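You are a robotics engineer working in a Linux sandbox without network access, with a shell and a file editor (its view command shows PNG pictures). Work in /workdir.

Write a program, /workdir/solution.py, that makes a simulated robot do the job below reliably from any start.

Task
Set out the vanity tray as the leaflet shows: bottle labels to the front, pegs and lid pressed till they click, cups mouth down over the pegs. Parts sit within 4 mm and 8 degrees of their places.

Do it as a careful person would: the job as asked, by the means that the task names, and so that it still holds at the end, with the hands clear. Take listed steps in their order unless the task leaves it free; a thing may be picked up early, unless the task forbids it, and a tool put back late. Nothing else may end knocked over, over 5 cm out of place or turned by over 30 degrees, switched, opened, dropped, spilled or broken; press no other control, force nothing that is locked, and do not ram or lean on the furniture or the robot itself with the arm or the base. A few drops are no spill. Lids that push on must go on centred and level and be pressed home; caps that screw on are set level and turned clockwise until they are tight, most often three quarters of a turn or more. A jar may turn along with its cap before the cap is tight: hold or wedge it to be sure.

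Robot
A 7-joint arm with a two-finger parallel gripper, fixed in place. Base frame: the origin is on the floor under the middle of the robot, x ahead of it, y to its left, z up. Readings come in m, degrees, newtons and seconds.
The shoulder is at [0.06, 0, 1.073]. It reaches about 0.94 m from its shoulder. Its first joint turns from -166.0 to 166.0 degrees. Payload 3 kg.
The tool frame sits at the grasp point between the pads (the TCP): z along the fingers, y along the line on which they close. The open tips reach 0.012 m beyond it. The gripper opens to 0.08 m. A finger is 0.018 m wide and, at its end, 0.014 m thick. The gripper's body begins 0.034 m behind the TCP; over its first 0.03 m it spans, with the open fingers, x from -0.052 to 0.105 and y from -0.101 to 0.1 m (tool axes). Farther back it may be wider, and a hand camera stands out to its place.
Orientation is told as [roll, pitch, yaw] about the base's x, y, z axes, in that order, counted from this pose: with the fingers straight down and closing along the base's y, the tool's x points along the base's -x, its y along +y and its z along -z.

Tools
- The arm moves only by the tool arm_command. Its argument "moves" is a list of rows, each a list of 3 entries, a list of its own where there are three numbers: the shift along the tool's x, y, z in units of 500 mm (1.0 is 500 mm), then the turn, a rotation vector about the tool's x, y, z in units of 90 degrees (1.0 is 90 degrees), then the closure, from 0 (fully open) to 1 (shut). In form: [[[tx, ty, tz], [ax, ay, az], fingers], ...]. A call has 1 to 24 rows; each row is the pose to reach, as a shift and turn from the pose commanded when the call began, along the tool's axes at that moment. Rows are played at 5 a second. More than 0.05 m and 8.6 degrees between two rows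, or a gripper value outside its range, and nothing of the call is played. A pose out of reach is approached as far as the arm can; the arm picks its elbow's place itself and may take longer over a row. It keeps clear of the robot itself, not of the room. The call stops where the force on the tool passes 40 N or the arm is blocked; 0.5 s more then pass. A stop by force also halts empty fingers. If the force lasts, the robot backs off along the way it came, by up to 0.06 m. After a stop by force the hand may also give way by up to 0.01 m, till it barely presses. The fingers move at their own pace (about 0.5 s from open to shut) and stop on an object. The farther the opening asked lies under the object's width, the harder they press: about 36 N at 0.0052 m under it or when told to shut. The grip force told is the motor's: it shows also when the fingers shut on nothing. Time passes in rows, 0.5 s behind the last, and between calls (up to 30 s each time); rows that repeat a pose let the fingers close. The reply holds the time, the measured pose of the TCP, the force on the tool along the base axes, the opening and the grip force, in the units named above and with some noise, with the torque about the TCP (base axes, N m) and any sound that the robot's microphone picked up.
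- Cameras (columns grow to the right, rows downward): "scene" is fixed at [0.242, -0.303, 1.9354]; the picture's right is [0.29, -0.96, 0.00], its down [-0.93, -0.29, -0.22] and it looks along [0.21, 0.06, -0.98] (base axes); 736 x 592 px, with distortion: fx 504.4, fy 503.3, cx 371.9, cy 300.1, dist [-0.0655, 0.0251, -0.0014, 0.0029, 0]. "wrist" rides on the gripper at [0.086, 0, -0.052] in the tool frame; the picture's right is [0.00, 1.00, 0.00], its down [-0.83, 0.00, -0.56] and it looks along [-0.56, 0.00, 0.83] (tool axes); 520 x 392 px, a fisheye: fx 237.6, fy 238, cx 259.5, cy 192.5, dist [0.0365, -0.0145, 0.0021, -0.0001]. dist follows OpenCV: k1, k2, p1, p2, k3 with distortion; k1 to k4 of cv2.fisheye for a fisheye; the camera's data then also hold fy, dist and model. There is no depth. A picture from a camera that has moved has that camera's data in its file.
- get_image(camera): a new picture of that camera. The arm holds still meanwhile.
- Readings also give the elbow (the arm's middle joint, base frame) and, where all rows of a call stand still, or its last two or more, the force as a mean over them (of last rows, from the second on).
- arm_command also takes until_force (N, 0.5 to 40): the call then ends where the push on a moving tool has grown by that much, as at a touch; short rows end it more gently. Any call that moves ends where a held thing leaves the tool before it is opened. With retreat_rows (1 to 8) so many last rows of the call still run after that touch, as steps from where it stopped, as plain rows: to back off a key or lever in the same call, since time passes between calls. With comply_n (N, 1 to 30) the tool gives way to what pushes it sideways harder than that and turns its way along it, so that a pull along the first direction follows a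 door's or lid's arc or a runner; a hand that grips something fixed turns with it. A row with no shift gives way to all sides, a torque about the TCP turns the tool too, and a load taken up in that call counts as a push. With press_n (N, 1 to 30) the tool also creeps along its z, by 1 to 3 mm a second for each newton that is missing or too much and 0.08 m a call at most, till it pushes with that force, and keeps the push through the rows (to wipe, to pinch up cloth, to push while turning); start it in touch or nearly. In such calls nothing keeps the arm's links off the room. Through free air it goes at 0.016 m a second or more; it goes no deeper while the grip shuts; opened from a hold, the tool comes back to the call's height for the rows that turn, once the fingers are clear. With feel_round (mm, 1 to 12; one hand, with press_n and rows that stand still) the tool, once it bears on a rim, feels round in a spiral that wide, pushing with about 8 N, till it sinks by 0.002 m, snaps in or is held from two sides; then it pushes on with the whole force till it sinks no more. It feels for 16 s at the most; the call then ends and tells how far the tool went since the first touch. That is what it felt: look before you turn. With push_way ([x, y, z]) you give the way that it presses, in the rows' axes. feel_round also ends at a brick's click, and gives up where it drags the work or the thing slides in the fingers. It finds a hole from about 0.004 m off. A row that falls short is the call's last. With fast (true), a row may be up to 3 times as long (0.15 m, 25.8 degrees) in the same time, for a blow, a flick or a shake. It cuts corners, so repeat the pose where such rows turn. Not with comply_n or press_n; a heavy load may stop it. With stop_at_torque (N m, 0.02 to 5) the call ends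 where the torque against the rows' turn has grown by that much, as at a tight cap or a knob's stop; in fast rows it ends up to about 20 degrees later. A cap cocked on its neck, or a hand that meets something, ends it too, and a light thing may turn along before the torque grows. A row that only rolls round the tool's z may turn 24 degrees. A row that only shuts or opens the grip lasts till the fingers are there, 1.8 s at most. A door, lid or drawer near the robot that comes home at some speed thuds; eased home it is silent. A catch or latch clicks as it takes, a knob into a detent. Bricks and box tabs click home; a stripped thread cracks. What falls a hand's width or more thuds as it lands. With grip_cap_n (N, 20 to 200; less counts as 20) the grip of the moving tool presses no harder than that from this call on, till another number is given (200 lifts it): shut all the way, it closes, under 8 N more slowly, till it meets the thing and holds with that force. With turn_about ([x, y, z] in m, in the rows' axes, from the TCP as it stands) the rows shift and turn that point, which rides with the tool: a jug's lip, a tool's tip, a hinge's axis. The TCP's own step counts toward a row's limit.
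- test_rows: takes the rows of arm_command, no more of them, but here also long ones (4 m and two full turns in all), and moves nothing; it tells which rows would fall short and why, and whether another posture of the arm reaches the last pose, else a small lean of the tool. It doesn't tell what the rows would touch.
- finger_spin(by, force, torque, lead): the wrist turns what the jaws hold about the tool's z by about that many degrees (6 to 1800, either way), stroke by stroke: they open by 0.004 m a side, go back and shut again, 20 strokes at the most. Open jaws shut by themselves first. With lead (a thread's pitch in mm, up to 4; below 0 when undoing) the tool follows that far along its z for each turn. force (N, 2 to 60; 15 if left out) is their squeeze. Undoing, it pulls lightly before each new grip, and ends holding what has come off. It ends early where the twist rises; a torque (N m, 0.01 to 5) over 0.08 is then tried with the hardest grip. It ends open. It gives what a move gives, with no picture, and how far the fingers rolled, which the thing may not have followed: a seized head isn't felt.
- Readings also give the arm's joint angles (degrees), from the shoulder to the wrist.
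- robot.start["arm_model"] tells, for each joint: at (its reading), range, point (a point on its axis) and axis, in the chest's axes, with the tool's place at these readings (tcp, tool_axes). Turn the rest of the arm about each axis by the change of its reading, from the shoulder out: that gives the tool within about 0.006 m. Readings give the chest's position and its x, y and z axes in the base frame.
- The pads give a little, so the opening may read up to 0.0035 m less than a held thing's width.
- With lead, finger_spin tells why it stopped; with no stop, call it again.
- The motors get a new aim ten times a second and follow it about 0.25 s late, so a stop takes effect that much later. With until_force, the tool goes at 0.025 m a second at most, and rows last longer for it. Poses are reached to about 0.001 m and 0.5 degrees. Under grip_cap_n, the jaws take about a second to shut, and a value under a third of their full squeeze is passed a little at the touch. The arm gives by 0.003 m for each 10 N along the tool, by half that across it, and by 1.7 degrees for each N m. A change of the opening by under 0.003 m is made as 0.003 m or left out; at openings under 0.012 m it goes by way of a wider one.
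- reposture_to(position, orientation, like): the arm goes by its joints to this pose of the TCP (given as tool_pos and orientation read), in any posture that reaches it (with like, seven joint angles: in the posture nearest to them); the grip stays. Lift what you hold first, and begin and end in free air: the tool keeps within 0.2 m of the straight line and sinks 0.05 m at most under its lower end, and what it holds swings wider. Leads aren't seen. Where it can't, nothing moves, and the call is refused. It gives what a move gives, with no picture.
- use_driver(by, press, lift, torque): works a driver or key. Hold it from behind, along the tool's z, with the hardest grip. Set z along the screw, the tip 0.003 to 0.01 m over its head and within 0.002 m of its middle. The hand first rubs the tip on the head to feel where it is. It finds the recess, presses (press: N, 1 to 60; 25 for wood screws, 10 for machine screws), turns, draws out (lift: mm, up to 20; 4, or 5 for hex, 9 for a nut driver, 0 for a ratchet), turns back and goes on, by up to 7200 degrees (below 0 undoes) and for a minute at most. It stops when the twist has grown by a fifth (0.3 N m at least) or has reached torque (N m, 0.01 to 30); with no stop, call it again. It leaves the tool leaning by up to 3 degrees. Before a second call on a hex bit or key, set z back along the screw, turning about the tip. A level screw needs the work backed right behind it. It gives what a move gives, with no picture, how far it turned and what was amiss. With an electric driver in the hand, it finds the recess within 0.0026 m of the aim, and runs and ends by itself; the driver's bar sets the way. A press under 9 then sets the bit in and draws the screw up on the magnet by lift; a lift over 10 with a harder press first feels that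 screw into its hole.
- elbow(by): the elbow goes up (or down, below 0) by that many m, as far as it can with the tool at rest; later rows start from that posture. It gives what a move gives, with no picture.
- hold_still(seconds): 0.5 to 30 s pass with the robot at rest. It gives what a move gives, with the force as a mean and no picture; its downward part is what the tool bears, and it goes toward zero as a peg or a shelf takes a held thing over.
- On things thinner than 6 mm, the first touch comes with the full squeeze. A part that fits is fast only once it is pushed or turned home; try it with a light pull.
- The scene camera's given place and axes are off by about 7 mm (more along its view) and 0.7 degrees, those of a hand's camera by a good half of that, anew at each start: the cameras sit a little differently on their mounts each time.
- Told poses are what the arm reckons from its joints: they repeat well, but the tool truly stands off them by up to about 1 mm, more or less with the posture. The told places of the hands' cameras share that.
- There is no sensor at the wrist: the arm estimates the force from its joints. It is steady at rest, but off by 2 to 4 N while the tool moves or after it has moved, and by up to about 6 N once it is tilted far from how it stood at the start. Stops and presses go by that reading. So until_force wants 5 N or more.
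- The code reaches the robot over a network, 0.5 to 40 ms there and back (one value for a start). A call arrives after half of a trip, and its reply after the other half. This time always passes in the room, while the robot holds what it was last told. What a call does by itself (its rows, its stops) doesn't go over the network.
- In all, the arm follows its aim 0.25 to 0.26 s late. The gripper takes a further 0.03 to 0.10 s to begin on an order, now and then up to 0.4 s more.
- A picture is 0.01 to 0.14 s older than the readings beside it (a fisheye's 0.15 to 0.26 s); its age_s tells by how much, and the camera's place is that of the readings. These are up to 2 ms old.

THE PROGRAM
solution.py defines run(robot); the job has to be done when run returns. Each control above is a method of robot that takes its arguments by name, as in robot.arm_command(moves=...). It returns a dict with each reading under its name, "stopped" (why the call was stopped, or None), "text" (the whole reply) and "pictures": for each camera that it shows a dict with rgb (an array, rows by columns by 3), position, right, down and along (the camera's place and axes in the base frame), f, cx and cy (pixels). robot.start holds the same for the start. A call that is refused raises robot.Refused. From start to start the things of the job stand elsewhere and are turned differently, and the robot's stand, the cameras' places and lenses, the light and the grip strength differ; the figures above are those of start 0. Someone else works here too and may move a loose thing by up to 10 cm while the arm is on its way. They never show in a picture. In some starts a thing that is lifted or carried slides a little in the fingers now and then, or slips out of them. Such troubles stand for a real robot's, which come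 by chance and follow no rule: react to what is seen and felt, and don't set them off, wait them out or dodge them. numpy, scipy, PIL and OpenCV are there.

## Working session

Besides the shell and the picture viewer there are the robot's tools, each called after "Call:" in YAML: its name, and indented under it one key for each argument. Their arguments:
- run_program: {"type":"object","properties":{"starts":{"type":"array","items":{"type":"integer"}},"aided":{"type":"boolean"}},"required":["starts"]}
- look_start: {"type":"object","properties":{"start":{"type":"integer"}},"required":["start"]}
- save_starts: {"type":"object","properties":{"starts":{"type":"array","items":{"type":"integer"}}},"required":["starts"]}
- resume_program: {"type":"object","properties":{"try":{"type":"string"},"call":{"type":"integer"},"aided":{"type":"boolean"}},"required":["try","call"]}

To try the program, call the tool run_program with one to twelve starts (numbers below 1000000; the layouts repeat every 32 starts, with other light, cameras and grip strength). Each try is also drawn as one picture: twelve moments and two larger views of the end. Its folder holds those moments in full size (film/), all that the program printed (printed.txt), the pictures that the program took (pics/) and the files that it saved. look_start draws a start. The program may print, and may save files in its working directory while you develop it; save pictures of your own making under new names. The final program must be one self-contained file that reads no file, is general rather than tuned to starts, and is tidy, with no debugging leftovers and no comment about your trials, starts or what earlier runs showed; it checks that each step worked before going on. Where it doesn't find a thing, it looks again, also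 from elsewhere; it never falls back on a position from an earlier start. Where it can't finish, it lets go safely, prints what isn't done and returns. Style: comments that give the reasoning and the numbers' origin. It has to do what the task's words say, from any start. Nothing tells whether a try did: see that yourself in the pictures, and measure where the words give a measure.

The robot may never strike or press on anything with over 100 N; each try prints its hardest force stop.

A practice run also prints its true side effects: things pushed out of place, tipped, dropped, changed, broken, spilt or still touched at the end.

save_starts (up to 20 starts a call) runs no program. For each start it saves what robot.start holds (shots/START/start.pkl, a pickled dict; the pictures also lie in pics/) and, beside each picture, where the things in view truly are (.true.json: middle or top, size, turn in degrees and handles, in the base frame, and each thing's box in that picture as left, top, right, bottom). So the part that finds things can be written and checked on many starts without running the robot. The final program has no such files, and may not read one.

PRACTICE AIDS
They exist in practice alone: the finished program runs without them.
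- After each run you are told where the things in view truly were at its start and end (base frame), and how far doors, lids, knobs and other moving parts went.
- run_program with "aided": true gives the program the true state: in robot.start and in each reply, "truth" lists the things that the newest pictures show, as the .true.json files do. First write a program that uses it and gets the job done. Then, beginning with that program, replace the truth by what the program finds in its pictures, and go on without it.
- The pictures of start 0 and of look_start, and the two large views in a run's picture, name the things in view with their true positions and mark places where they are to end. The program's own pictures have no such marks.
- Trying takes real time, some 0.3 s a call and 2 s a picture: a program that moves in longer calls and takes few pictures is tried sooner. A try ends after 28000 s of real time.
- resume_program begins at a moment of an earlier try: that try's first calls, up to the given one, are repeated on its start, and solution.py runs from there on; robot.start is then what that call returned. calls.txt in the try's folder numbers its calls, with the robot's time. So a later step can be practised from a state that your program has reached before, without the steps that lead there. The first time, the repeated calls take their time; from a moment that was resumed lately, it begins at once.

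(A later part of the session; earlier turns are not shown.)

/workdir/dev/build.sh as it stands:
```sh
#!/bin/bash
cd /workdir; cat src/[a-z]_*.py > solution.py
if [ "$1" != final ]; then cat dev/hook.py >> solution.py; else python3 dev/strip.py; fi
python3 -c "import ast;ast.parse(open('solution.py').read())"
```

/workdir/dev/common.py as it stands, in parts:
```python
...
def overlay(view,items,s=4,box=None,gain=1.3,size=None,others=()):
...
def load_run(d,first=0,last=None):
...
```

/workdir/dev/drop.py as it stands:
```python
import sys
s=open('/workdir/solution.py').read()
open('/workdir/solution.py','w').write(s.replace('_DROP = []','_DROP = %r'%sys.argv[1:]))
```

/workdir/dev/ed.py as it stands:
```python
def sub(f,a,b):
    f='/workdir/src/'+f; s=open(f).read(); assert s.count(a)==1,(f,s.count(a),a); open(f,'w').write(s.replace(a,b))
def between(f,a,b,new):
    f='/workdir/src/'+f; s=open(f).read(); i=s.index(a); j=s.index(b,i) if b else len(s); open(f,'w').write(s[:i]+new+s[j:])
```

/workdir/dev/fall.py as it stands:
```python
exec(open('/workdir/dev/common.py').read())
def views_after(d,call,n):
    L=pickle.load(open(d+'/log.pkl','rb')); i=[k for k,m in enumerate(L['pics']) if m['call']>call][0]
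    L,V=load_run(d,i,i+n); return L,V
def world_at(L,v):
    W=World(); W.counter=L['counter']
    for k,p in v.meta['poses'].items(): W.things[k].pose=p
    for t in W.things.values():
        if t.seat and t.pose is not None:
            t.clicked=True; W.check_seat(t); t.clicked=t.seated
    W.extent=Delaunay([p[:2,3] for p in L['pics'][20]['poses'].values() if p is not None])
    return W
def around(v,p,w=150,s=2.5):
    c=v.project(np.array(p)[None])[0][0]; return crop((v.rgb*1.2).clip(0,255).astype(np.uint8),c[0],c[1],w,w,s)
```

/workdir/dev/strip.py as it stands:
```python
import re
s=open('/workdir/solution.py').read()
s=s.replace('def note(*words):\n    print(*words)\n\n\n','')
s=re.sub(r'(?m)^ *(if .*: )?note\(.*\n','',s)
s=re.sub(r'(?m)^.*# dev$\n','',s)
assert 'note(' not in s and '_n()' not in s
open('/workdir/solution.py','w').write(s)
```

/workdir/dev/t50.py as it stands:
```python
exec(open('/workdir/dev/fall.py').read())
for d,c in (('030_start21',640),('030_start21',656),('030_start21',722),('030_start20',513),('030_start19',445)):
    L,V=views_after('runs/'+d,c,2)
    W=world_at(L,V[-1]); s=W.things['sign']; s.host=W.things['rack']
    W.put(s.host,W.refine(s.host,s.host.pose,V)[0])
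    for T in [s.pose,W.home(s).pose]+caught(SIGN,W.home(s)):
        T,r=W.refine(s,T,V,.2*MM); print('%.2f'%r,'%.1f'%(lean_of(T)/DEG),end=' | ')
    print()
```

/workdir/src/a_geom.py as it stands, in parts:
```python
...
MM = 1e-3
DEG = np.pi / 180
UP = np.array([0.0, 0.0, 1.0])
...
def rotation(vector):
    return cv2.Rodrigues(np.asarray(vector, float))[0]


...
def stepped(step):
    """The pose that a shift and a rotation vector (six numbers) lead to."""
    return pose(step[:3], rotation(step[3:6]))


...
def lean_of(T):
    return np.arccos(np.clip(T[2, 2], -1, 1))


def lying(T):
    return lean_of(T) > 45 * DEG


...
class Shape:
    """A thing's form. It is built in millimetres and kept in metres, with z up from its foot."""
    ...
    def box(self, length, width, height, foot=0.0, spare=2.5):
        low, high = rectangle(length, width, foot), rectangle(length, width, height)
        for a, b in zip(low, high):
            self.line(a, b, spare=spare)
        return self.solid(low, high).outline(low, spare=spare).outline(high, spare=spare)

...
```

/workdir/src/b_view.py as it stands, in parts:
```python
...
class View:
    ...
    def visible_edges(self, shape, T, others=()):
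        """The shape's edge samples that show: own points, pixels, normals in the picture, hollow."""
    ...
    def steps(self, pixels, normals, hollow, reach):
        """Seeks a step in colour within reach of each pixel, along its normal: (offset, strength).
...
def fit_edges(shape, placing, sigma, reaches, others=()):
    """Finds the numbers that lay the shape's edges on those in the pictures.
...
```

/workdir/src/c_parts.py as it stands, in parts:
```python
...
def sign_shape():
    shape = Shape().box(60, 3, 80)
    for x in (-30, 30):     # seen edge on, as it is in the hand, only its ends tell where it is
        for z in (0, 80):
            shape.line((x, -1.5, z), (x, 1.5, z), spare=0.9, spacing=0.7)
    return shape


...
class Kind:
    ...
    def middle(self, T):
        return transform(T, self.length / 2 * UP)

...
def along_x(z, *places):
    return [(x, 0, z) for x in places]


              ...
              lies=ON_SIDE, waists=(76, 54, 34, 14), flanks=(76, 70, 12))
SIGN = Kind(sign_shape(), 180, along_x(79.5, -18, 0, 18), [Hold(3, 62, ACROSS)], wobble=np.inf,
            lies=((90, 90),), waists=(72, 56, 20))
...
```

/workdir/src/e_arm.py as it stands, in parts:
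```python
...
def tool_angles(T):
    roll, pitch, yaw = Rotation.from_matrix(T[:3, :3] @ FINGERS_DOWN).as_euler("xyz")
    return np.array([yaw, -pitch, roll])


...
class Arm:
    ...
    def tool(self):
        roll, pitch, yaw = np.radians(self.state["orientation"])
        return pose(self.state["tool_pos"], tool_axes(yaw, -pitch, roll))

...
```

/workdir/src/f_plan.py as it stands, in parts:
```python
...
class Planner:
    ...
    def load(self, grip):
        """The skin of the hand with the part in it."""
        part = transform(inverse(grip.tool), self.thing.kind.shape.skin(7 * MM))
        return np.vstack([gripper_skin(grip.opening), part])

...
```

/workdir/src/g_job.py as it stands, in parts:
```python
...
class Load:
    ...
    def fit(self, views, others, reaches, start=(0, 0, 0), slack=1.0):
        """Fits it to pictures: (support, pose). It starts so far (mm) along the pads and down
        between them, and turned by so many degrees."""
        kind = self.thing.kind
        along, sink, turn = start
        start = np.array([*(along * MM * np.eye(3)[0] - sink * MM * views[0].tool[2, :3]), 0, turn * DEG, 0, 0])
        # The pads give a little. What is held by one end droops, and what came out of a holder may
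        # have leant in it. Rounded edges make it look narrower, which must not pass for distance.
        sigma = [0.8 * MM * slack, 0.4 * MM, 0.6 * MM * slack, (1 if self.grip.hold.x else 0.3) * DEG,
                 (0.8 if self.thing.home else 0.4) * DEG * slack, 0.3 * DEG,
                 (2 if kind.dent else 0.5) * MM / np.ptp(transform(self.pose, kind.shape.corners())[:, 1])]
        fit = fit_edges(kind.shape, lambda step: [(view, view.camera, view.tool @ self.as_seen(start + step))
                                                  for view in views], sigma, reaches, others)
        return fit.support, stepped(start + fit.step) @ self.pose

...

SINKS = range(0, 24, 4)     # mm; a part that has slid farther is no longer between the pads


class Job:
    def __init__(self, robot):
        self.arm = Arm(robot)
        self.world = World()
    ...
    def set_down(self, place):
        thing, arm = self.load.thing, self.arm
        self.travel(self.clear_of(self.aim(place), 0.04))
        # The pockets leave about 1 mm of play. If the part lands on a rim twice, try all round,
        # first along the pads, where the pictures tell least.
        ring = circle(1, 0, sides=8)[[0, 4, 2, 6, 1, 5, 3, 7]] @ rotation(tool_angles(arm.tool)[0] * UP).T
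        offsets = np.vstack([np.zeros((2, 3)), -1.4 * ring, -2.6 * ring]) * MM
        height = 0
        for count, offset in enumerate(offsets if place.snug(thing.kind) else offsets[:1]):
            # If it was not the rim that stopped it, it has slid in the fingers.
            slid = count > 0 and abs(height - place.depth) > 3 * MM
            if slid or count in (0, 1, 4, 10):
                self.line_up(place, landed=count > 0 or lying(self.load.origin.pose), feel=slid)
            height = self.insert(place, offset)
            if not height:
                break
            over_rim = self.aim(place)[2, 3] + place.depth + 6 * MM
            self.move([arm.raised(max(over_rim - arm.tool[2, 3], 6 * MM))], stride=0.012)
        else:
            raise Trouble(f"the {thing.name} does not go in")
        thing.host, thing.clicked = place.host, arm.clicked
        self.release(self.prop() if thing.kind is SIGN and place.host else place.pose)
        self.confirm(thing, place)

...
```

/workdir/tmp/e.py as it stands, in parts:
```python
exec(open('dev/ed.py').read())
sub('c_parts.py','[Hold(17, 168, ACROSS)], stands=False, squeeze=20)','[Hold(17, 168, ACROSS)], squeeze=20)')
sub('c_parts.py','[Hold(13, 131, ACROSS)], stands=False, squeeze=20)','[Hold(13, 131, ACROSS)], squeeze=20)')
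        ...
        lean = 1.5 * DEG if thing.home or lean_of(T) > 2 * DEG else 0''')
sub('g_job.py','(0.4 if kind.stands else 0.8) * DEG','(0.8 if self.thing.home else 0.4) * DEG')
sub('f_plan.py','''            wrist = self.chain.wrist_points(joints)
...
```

View /tmp/a.png

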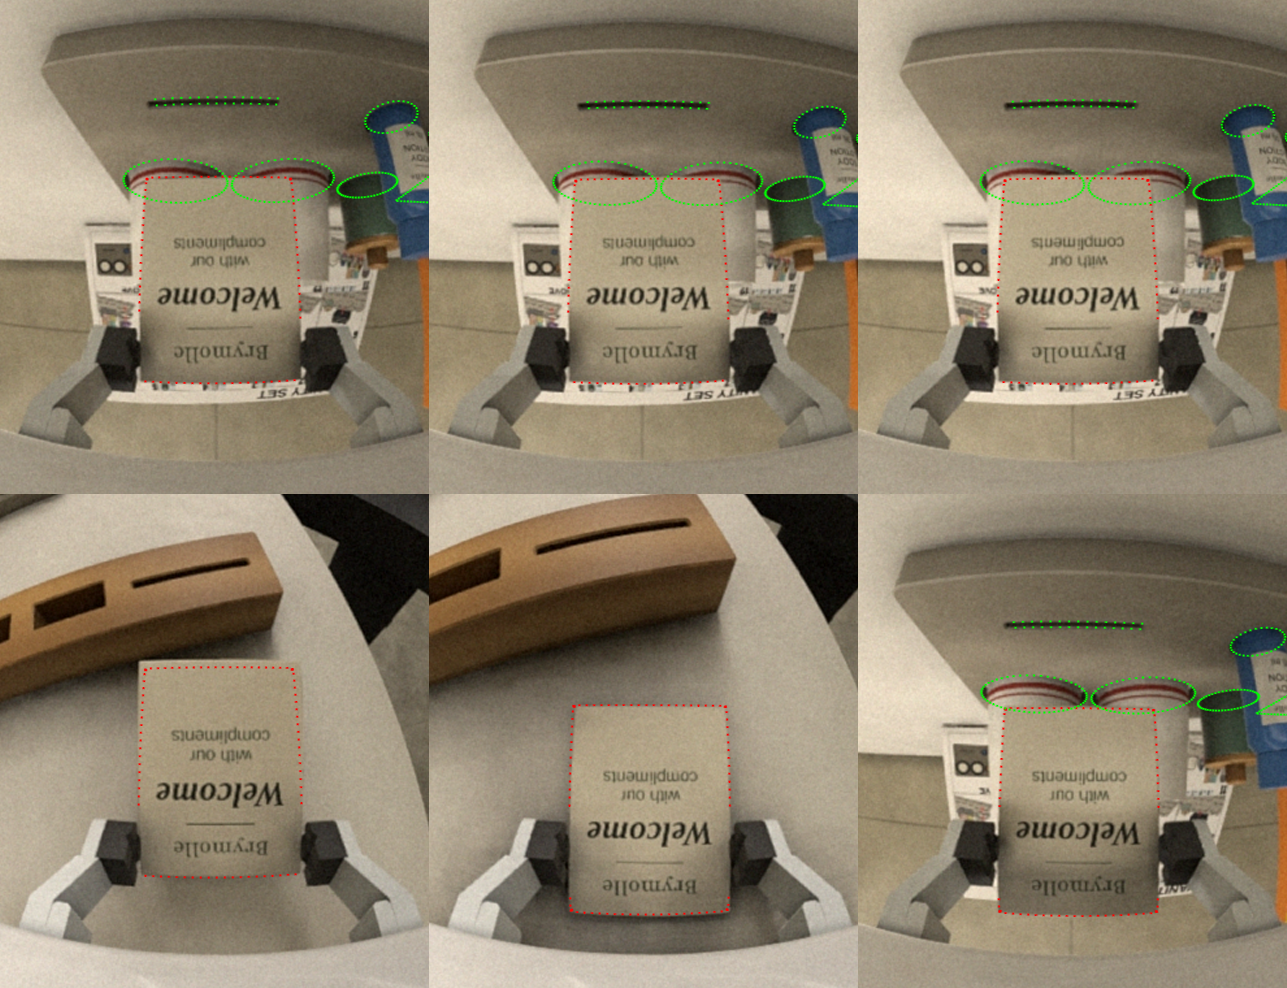

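```bash
cd /workdir && cat > /tmp/d3.py <<'EOF'
exec(open('/workdir/dev/fall.py').read())
d='runs/032_start8'; L=pickle.load(open(d+'/log.pkl','rb'))
np.set_printoptions(precision=1)
idx=[k for k,m in enumerate(L['pics']) if m['holding']=='sign' and 700<m['call']<960 and not lying(m['tool']@m['held'])]
def fit(held,views,sig,reaches):
    def seen(step): return stepped(step)@np.diag([1,1+step[6],1,1])@held
    f=fit_edges(SIGN.shape,lambda s:[(v,v.camera,v.tool@seen(s)) for v in views],sig,reaches,[])
    return f,stepped(f.step)@held
for k in idx[::2]:
    _,V=load_run(d,k,k+2); m=V[1].meta; tr=[t for t in m['truth'] if t['name']=='welcome sign'][0]; out=[]
    for sig in ([2*MM,.4*MM,2*MM,.3*DEG,3*DEG,.3*DEG,.5/60],[2*MM,.4*MM,2*MM,.3*DEG,3*DEG,.3*DEG,.02/60]):
        f,h=fit(V[0].meta['held'],V,sig,(5,4,3,2,2,2)); T=m['tool']@h; T0=m['tool']@V[0].meta['held']
        out.append('%s lean %.1f foot %.1f s%.2f w%.2f'%((np.array(tr['centre'])-SIGN.middle(T))@L['tray'][:3,:3]*1000,lean_of(T)/DEG,(T-T0)[:3,3]@L['tray'][:3,1]*1000,f.support,f.step[6]*60))
    print(m['call'],tr['tilt'],' | '.join(out))
EOF
python3 /tmp/d3.py
```

```text
713 1 [-0.2 -2.3 -1. ] lean 0.3 foot 0.9 s0.73 w-0.00 | [-0.2 -2.3 -1. ] lean 0.3 foot 1.0 s0.73 w-0.00
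721 1 [-0.4 -1.5 -1.1] lean 1.4 foot -1.4 s0.72 w-0.08 | [-0.4 -1.6 -1.1] lean 1.4 foot -1.3 s0.72 w-0.00
737 3 [-0.1 -1.6 -0.8] lean 2.4 foot -2.9 s0.75 w-0.23 | [-0.1 -1.7 -0.8] lean 2.5 foot -2.9 s0.75 w-0.00
765 4 [ 0.1 -0.9  0. ] lean 2.2 foot -2.8 s0.79 w0.19 | [ 0. -1. -0.] lean 2.5 foot -2.9 s0.77 w0.00
828 3 [-0.2 -2.3 -1.4] lean 1.9 foot 2.4 s0.78 w0.51 | [-0.2 -1.  -0.8] lean 2.1 foot 1.2 s0.69 w-0.00
836 0 [-0.1 -2.8 -1.2] lean 1.1 foot 1.1 s0.68 w0.14 | [-0.2 -2.7 -1.3] lean 0.4 foot 0.6 s0.66 w0.00
852 0 [-0.1 -1.2 -0.6] lean 0.7 foot -2.2 s0.67 w-0.05 | [-0.1 -1.2 -0.6] lean 0.7 foot -2.1 s0.67 w-0.00
880 3 [ 0.1 -2.8 -1.2] lean 1.7 foot -2.2 s0.77 w-0.01 | [ 0.1 -2.8 -1.2] lean 1.6 foot -2.1 s0.78 w0.00
944 2 [ 0.1 -2.4 -1.4] lean 1.2 foot 0.5 s0.67 w0.17 | [ 0.1 -2.3 -1.4] lean 0.9 foot 0.2 s0.65 w0.00
952 2 [-0.2 -1.5 -1.1] lean 0.7 foot 0.5 s0.64 w0.07 | [-0.2 -1.4 -1.1] lean 0.6 foot 0.4 s0.65 w0.00
```

```bash
cd /workdir && cat >> /tmp/d3.py <<'EOF'
ims=[]
for k in (idx[2],idx[10]):
    _,V=load_run(d,k,k+2); f,h=fit(V[0].meta['held'],V,sig,(5,4,3,2,2,2)); v=V[1]
    ims.append(overlay(v,[(SIGN.shape,v.tool@h)],s=3.6,box=(260,235,175,200)))
    pts,px,nr,ho=v.visible_edges(SIGN.shape,v.tool@h); o,s=v.steps(px,nr,ho,4)
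    for p,a,b,n in list(zip(pts,o,s,nr))[::4]: print((p*1000).round(),'%.1f'%a,'%.1f'%b,n.round(),end='; ')
    print()
cv2.imwrite('/tmp/a.png',np.hstack(ims)[...,::-1])
EOF
python3 /tmp/d3.py | tail -2; grep -o '"name": "welcome sign"[^}]*' -r shots/0/pics/000_wrist.true.json shots/0/pics/000_scene.true.json 2>/dev/null | head -2; python3 -c "
import json,glob
f=glob.glob('/workdir/shots/0/**/*scene*.true.json',recursive=True)[0]
j=json.load(open(f)); print([t for t in (j if isinstance(j,list) else j['things']) if 'sign' in t['name']])"
```

```text
[30.  2.  2.] 0.5 1.0 [-1.  0.]; [30.  2. 14.] 0.5 1.0 [-1.  0.]; [30.  2. 26.] -1.1 1.0 [-1.  0.]; [30.  2. 38.] -0.0 0.3 [-1.  0.]; [30.  2. 50.] 0.3 1.0 [-1.  0.]; [-30.   2.   6.] 0.6 1.0 [-1. -0.]; [-30.   2.  18.] 0.1 1.0 [-1. -0.]; [-30.   2.  30.] 0.1 1.0 [-1. -0.]; [-30.   2.  42.] -0.3 1.0 [-1. -0.]; [-30.   2.  54.] 0.0 1.0 [-1. -0.]; [19.  2.  0.] 0.1 1.0 [ 0. -1.]; [7. 2. 0.] -1.2 0.9 [ 0. -1.]; [-4.  2.  0.] -0.7 1.0 [-0. -1.]; [-16.   2.   0.] -1.1 1.0 [-0. -1.]; [-28.   2.   0.] -0.9 1.0 [-0. -1.]; [19.  2. 80.] -0.3 1.0 [-0. -1.]; [ 7.  2. 80.] -0.6 1.0 [-0. -1.]; [-4.  2. 80.] -0.0 1.0 [ 0. -1.]; [-16.   2.  80.] -4.1 1.0 [ 0. -1.]; [-28.   2.  80.] -0.0 1.0 [ 0. -1.]; [30. -0.  0.] 0.5 0.7 [1. 0.]; 
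[30.  2.  2.] -1.2 1.0 [-1.  0.]; [30.  2. 14.] 0.8 0.5 [-1.  0.]; [30.  2. 26.] 0.0 0.8 [-1.  0.]; [30.  2. 38.] -1.7 1.0 [-1.  0.]; [-30.   2.   2.] 0.2 1.0 [-1. -0.]; [-30.   2.  14.] -0.1 1.0 [-1. -0.]; [-30.   2.  26.] 0.1 1.0 [-1. -0.]; [-30.   2.  38.] 0.1 1.0 [-1. -0.]; [25.  2.  0.] 0.1 1.0 [ 0. -1.]; [13.  2.  0.] -0.1 1.0 [ 0. -1.]; [1. 2. 0.] -0.1 0.9 [ 0. -1.]; [-10.   2.   0.] -0.1 0.4 [ 0. -1.]; [-22.   2.   0.] 2.5 1.0 [-0. -1.]; [25.  2. 80.] -0.3 1.0 [-0. -1.]; [13.  2. 80.] -0.6 1.0 [-0. -1.]; [ 1.  2. 80.] 0.4 1.0 [-0. -1.]; [-10.   2.  80.] 0.4 1.0 [ 0. -1.]; [-22.   2.  80.] 0.2 1.0 [ 0. -1.]; [-30.  -0.   0.] -0.6 0.7 [ 1. -1.]; [-30.  -0.  80.] 1.5 1.0 [-1. -1.]; [30.  0.  0.] 3.9 1.0 [1. 1.]; [30.  1. 80.] -3.0 1.0 [-1.  1.]; 
shots/0/pics/000_wrist.true.json:"name": "welcome sign", "centre": [0.383, 0.159, 0.785], "size": [0.06, 0.003, 0.08], "yaw": 0.0, "tilt": 2, "foot_top_z": [0.745, 0.825], "box": [468, 206, 489, 236]
shots/0/pics/000_scene.true.json:"name": "welcome sign", "centre": [0.383, 0.159, 0.785], "size": [0.06, 0.003, 0.08], "yaw": 0.0, "tilt": 2, "foot_top_z": [0.745, 0.825], "box": [184, 280, 201, 309]
[{'name': 'welcome sign', 'centre': [0.383, 0.159, 0.785], 'size': [0.06, 0.003, 0.08], 'yaw': 0.0, 'tilt': 2, 'foot_top_z': [0.745, 0.825], 'box': [184, 280, 201, 309]}]
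```

View /tmp/a.png

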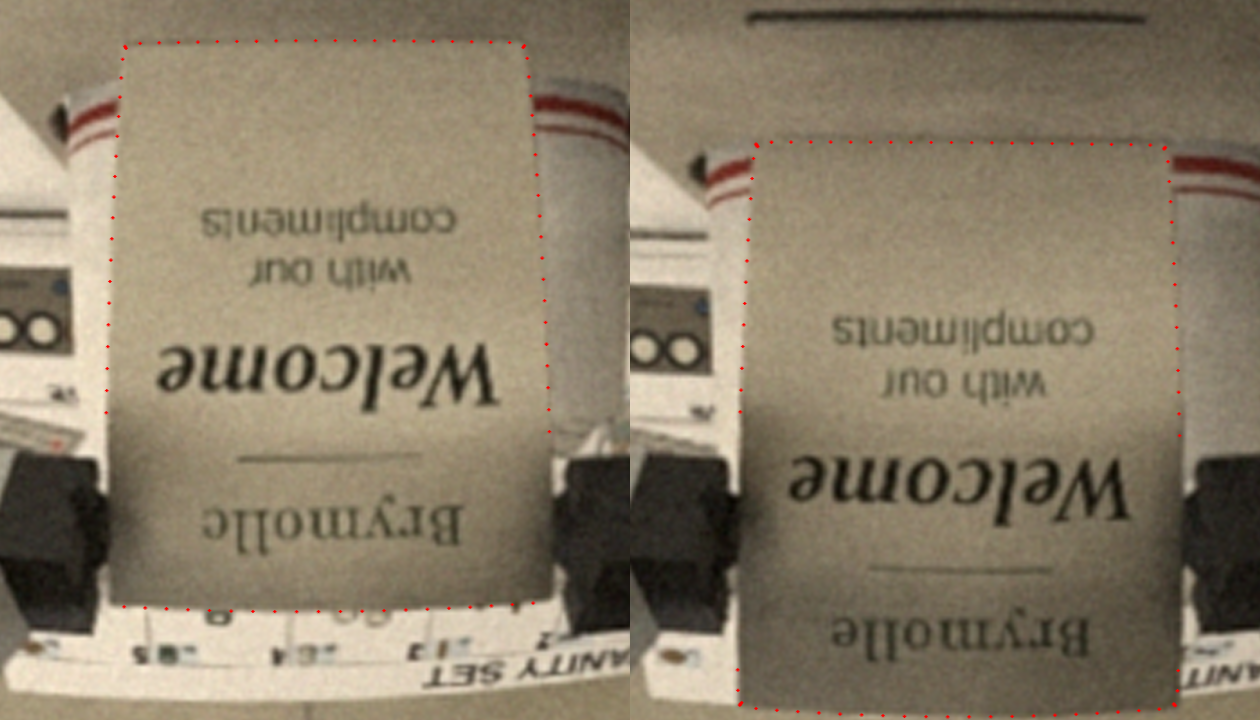

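```bash
cd /workdir && cat > /tmp/e5.py <<'EOF'
exec(open('dev/ed.py').read())
sub('c_parts.py', "    shape = Shape().box(60, 3, 80)\n", "    shape = Shape().box(59.2, 3, 79.6, foot=0.4)    # its rounded edges make it look smaller than it is\n")
sub('c_parts.py', "along_x(79.5, -18, 0, 18)", "along_x(79.2, -18, 0, 18)")
sub('g_job.py', """        along, sink, turn = start
""", """        along, sink, turn = start
        slack = max(slack, 3 * lying(self.origin.pose))     # the tips' mere corners hold it less firmly
""")
between('g_job.py', """        # The pockets leave about 1 mm of play.""", """        height = 0
""", """        offsets = np.pad(TRIES, ((0, 0), (0, 1))) @ rotation(tool_angles(arm.tool)[0] * UP).T * MM
""")
sub('g_job.py', """no longer between the pads
""", """no longer between the pads
# The pockets leave about 1 mm of play. A part that lands on the rim twice is tried off by so many
# millimetres along the pads, where the pictures tell least, and across them.
TRIES = [(0, 0), (0, 0), (-1.4, 0), (1.4, 0), (0, -1.4), (0, 1.4), (-2.7, 0), (2.7, 0),
         (-1, -1), (1, 1), (1, -1), (-1, 1), (0, -2.7), (0, 2.7), (-4, 0), (4, 0)]
""")
EOF
python3 /tmp/e5.py; python3 /tmp/d3.py | head -10; python3 dev/t50.py 2>&1 | tail -12
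```

```text
713 1 [-0.3 -1.2 -1. ] lean 0.2 foot -0.2 s0.70 w0.07 | [-0.3 -1.2 -1. ] lean 0.2 foot -0.2 s0.71 w0.00
721 1 [-0.5 -0.3 -1.1] lean 1.7 foot -2.8 s0.68 w-0.02 | [-0.5 -0.3 -1.1] lean 1.7 foot -2.8 s0.68 w-0.00
737 3 [-0.1 -0.5 -0.8] lean 2.8 foot -4.2 s0.74 w-0.06 | [-0.1 -0.6 -0.8] lean 2.7 foot -4.2 s0.74 w-0.00
765 4 [ 0.   0.1 -0. ] lean 2.8 foot -4.3 s0.77 w0.28 | [-0.1 -0.  -0.1] lean 3.2 foot -4.5 s0.75 w0.00
828 3 [-0.2 -1.1 -1.2] lean 1.8 foot 1.2 s0.77 w0.68 | [-0.2  0.3 -0.5] lean 2.0 foot -0.2 s0.68 w0.00
836 0 [-0.2 -1.7 -1. ] lean 0.8 foot -0.2 s0.66 w0.27 | [-0.2 -1.5 -1.3] lean 0.4 foot -1.2 s0.64 w0.00
852 0 [-0.2 -0.  -0.4] lean 0.7 foot -3.4 s0.65 w0.12 | [-0.2  0.  -0.4] lean 0.9 foot -3.5 s0.64 w0.00
880 3 [ 0.  -1.6 -1.2] lean 2.4 foot -3.8 s0.73 w0.03 | [ 0.  -1.6 -1.2] lean 2.5 foot -3.9 s0.74 w0.00
944 2 [ 0.1 -1.2 -1.2] lean 0.8 foot -1.0 s0.67 w0.26 | [-0.1 -1.3 -1.3] lean 0.6 foot -0.9 s0.64 w-0.00
952 2 [-0.4 -1.  -1.3] lean 0.1 foot -0.4 s0.67 w0.30 | [-0.5 -0.9 -1.1] lean 0.6 foot -0.1 s0.65 w0.00
0.20 0.9 | 0.20 0.8 | 0.00 3.5 | 0.80 2.2 | 
0.05 1.5 | 0.10 0.7 | 0.00 2.4 | 0.79 2.1 | 
0.10 3.2 | 0.11 1.2 | 0.00 2.6 | 0.80 2.1 | 
0.74 1.5 | 0.01 1.1 | 0.00 3.1 | 0.69 2.1 | 
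0.73 1.5 | 0.19 0.6 | 0.00 2.6 | 0.76 2.1 | 
```

```bash
cd /workdir && dev/build.sh && python3 dev/drop.py "right peg" jar lid "yellow carton" comb "teal kit" conditioner sign
```

```text
(no output)
```

Call:
run_program:
  starts: [12,13]
  aided: true

```text
start 12: the program ran to its end; ended at 2017 s after 1063 calls; force stops 0; side effects: none; picture: runs/033_start12/film.png
truly, at the start (base frame, m): hand wash dispenser middle [0.259, 0.673, 0.835], turned -162.0 degrees; amenity caddy middle [0.443, 0.506, 0.771], turned 48.0 degrees; shower cap carton middle [0.268, 0.431, 0.79], turned 46.0 degrees; cotton bud carton middle [0.661, 0.567, 0.79], turned 155.0 degrees; teal dental kit middle [0.493, 0.695, 0.84], turned 49.0 degrees; comb carton middle [0.466, 0.665, 0.82], turned 49.0 degrees; orange dental kit middle [0.444, 0.64, 0.84], turned 49.0 degrees; welcome sign middle [0.337, 0.516, 0.785], turned 49.0 degrees; rinse cup middle [0.844, 0.051, 0.782], turned 153.0 degrees; rinse cup middle [0.936, 0.127, 0.782], turned -150.0 degrees; shampoo miniature middle [0.414, 0.289, 0.781], turned 159.0 degrees; conditioner miniature middle [0.592, 0.048, 0.781], turned 119.0 degrees; shower gel miniature middle [0.673, 0.131, 0.781], turned -28.0 degrees; body lotion miniature middle [0.531, 0.212, 0.781], turned 28.0 degrees; china soap dish middle [0.374, 0.36, 0.751], turned -153.0 degrees; lavender soap middle [0.485, 0.262, 0.75], turned 136.0 degrees
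truly, at the end (base frame, m): hand wash dispenser middle [0.576, 0.472, 0.845], turned -45.0 degrees; amenity caddy middle [0.65, 0.403, 0.781], turned -45.0 degrees; shower cap carton middle [0.624, 0.41, 0.805], turned 135.0 degrees; cotton bud carton middle [0.658, 0.377, 0.805], turned 135.0 degrees; teal dental kit middle [0.637, 0.434, 0.85], turned -45.0 degrees; comb carton middle [0.659, 0.412, 0.83], turned -46.0 degrees; orange dental kit middle [0.681, 0.389, 0.85], turned -45.0 degrees; welcome sign middle [0.74, 0.183, 0.79], turned -45.0 degrees; rinse cup middle [0.581, 0.139, 0.782], turned -45.0 degrees; rinse cup middle [0.768, 0.285, 0.792], turned -150.0 degrees; shampoo miniature middle [0.58, 0.347, 0.791], turned -45.0 degrees; conditioner miniature middle [0.612, 0.314, 0.791], turned -45.0 degrees; shower gel miniature middle [0.643, 0.283, 0.791], turned -45.0 degrees; body lotion miniature middle [0.675, 0.251, 0.791], turned -46.0 degrees; china soap dish middle [0.523, 0.403, 0.761], turned 135.0 degrees; lavender soap middle [0.522, 0.402, 0.774], turned -45.0 degrees
right peg: the right peg slipped out of the fingers.
There is no way to take the right peg and set it in.
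jar: the jar slipped out of the fingers.
lid: the lid slipped out of the fingers.
yellow carton: the yellow carton slipped out of the fingers.
comb: the comb slipped out of the fingers.
teal kit: the teal kit slipped out of the fingers.
dispenser: the dispenser slipped out of the fingers.
soap: the body lotion slipped out of the fingers.
conditioner: the conditioner slipped out of the fingers.
solution.py:2459: UserWarning: Gimbal lock detected. Setting third angle to zero since it is not possible to uniquely determine all angles.
  _see(self, thing)
sign: the sign slipped out of the fingers.
There is no way to take the right peg and set it in.
Not done: right peg, right cup.

start 13: the program ran to its end; ended at 2986 s after 1432 calls; force stops 0; side effects: none; picture: runs/033_start13/film.png
truly, at the start (base frame, m): hand wash dispenser middle [0.379, 0.681, 0.835], turned 59.0 degrees; amenity caddy middle [0.272, 0.489, 0.771], turned 0.0 degrees; shower cap carton middle [0.275, 0.754, 0.79], turned -131.0 degrees; cotton bud carton middle [0.483, 0.549, 0.79], turned -117.0 degrees; teal dental kit middle [0.254, 0.622, 0.84], turned 45.0 degrees; comb carton middle [0.226, 0.594, 0.82], turned 45.0 degrees; orange dental kit middle [0.202, 0.57, 0.84], turned 45.0 degrees; welcome sign middle [0.088, 0.454, 0.785], turned 45.0 degrees; rinse cup middle [0.686, 0.034, 0.782], turned -35.0 degrees; rinse cup middle [0.772, 0.101, 0.782], turned 33.0 degrees; shampoo miniature middle [0.459, -0.001, 0.781], turned 177.0 degrees; conditioner miniature middle [0.161, 0.273, 0.781], turned -43.0 degrees; shower gel miniature middle [0.34, 0.151, 0.781], turned 137.0 degrees; body lotion miniature middle [0.496, 0.09, 0.781], turned -5.0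 degrees; china soap dish middle [0.164, 0.381, 0.751], turned -23.0 degrees; lavender soap middle [0.296, 0.248, 0.75], turned 30.0 degrees
truly, at the end (base frame, m): hand wash dispenser middle [0.399, 0.435, 0.845], turned -46.0 degrees; amenity caddy middle [0.474, 0.367, 0.781], turned -45.0 degrees; shower cap carton middle [0.447, 0.375, 0.805], turned -45.0 degrees; cotton bud carton middle [0.48, 0.342, 0.805], turned -45.0 degrees; teal dental kit middle [0.461, 0.398, 0.85], turned -45.0 degrees; comb carton middle [0.484, 0.377, 0.83], turned 135.0 degrees; orange dental kit middle [0.505, 0.354, 0.85], turned -45.0 degrees; welcome sign middle [0.56, 0.159, 0.799], turned -37.0 degrees; rinse cup middle [0.592, 0.249, 0.792], turned -35.0 degrees; rinse cup middle [0.649, 0.191, 0.792], turned 31.0 degrees; shampoo miniature middle [0.403, 0.311, 0.791], turned -45.0 degrees; conditioner miniature middle [0.435, 0.279, 0.791], turned -45.0 degrees; shower gel miniature middle [0.467, 0.247, 0.791], turned -46.0 degrees; body lotion miniature middle [0.499, 0.216, 0.791], turned -46.0 degrees; china soap dish middle [0.346, 0.368, 0.761], turned 135.0 degrees; lavender soap middle [0.346, 0.367, 0.774], turned 135.0 degrees
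right peg: the right peg slipped out of the fingers.
jar: the jar slipped out of the fingers.
lid: the lid slipped out of the fingers.
yellow carton: the yellow carton slipped out of the fingers.
comb: the comb slipped out of the fingers.
teal kit: the teal kit slipped out of the fingers.
conditioner: the conditioner slipped out of the fingers.
sign: the sign slipped out of the fingers.
The tray is set out.
```

```bash
cd /workdir; ls runs | tail -8; python3 dev/story.py 033_start12 033_start13; wc -l src/*.py
```

```text
030_start20
030_start21
031_start4
031_start5
032_start6
032_start8
033_start12
033_start13
== 033_start12
right peg seat c0 @54 DROP <right peg 0.37 l84> <right peg 0.33 l86> (t2/86 e326) (t90/86 e4) !!no way right peg
jar seat c0 @125 DROP <jar 0.37 l90> <jar 0.39 l90> (t90/90 e2); ASIDE c22 @170 <lid 0.67 l0>; ASIDE c1 @178 <jar 0.40 l90> <jar 0.38 l91> (t90/91 e0)
right cup ASIDE c0 @222 v
jar ASIDE c18 @246 v; ASIDE c4 @275; ASIDE c4 @279 v; seat c0 @300 v
yellow carton seat c0 @383 DROP <yellow ca 0.89 l90> <yellow ca 0.88 l90> (t90/90 e1); ASIDE c13 @406 <yellow ca 0.92 l90> <yellow ca 0.80 l88> (t90/88 e2); ASIDE c15 @425 v; ASIDE c4 @448 v; seat c0 @471 v
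comb seat c3 @538 DROP <comb 0.74 l1> (t0/1 e1); seat c3 @560 v
teal kit seat c0 @584 DROP <teal kit 0.59 l2> (t3/2 e2); seat c0 @602 v
dispenser seat c0 @624 !!the dispenser slipped out of the fingers 6 <dispenser 0.43 l0> <dispenser 0.48 l0> (t0/0 e4); seat c1 @670 v
body lotion ASIDE c0 @715 !!the body lotion slipped out of the fingers <body loti 0.74 l76> <body loti 0.71 l75> (t78/75 e2)
conditioner seat c2 @781; seat c2 @785; seat c3 @789 DROP <condition 0.80 l90> <condition 0.80 l90> (t90/90 e2); ASIDE c6 @810 v; ASIDE c4 @832 v; seat c2 @851; seat c2 @855; seat c2 @860 v
shower gel seat c3 @880 <shower ge 0.72 l0> (t0/0 e1); seat c3 @887; seat c3 @891 v
body lotion ASIDE c7 @911 v; ASIDE c4 @933 v; seat c2 @953 v
sign seat c0 @974 <rack 0.58 l0> <sign 0.60 l1> (t0/1 e1); seat c0 @992 <rack 0.92 l0> <sign 0.70 l2> (t0/2 e0); seat c0 @1010 DROP <sign 0.74 l1> (t0/1 e1); seat c0 @1027 v !!no way right peg
Not done: right peg, right cup.
== 033_start13
right peg seat c0 @53 DROP <right peg 0.34 l90> <right peg 0.24 l79> <right peg 0.35 l90> <right peg 0.32 l90>; ASIDE c3 @107 <right peg 0.42 l90> <right peg 0.35 l90>; ASIDE c2 @149 <right peg 0.41 l90> <right peg 0.39 l90>; ASIDE c2 @190 <right peg 0.42 l90> <right peg 0.34 l90>; ASIDE c3 @231 <right peg 0.39 l90> <right peg 0.32 l90>; ASIDE c3 @274 <right peg 0.44 l90> <right peg 0.37 l90>; ASIDE c2 @317 <right peg 0.35 l90> <right peg 0.36 l90>; ASIDE c2 @358; ASIDE c3 @363 <right peg 0.39 l90> <right peg 0.36 l90>; ASIDE c3 @404 <right peg 0.42 l90> <right peg 0.35 l90>; ASIDE c2 @447 <right peg 0.38 l90> <right peg 0.35 l90>; ASIDE c3 @488; ASIDE c3 @493 <right peg 0.43 l90> <right peg 0.36 l90>; ASIDE c2 @534 <right peg 0.41 l90> <right peg 0.39 l90>; ASIDE c2 @575 <right peg 0.37 l90> <right peg 0.34 l90>; ASIDE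 c3 @616 <right peg 0.45 l90> <right peg 0.39 l90>
jar seat c0 @681 DROP <jar 0.43 l0> <jar 0.44 l0>; seat c0 @726 v
yellow carton seat c8 @808 thud DROP <yellow ca 0.70 l0> (t0/0 e2)
dispenser ASIDE c0 @827 v
yellow carton seat c0 @847 v v v v
pink carton seat c0 @887 v v
comb seat c4 @941 thud DROP <comb 0.32 l80> <comb 0.52 l91> (t90/89 e1); ASIDE c7 @983 v; seat c5 @1006 v
teal kit seat c0 @1027 <rack 0.87 l0> <teal kit 0.73 l0> (t0/0 e2); seat c0 @1042 DROP <teal kit 0.79 l0> (t0/0 e1); seat c0 @1059 v v
conditioner seat c7 @1174; seat c7 @1179 DROP <condition 0.69 l0> (t0/0 e1); ASIDE c6 @1196 v; seat c2 @1219; seat c2 @1223; seat c2 @1227 v
sign seat c0 @1291 <rack 0.91 l0> <sign 0.79 l1> (t0/1 e0); seat c0 @1308 DROP <sign 0.41 l3> (t36/3 e11); seat c0 @1327 v
right peg ASIDE c5 @1358 v; seat c4 @1379 v
The tray is set out.
   223 src/a_geom.py
   160 src/b_view.py
   284 src/c_parts.py
   475 src/d_find.py
   236 src/e_arm.py
   420 src/f_plan.py
   593 src/g_job.py
    11 src/z_run.py
  2402 total
```

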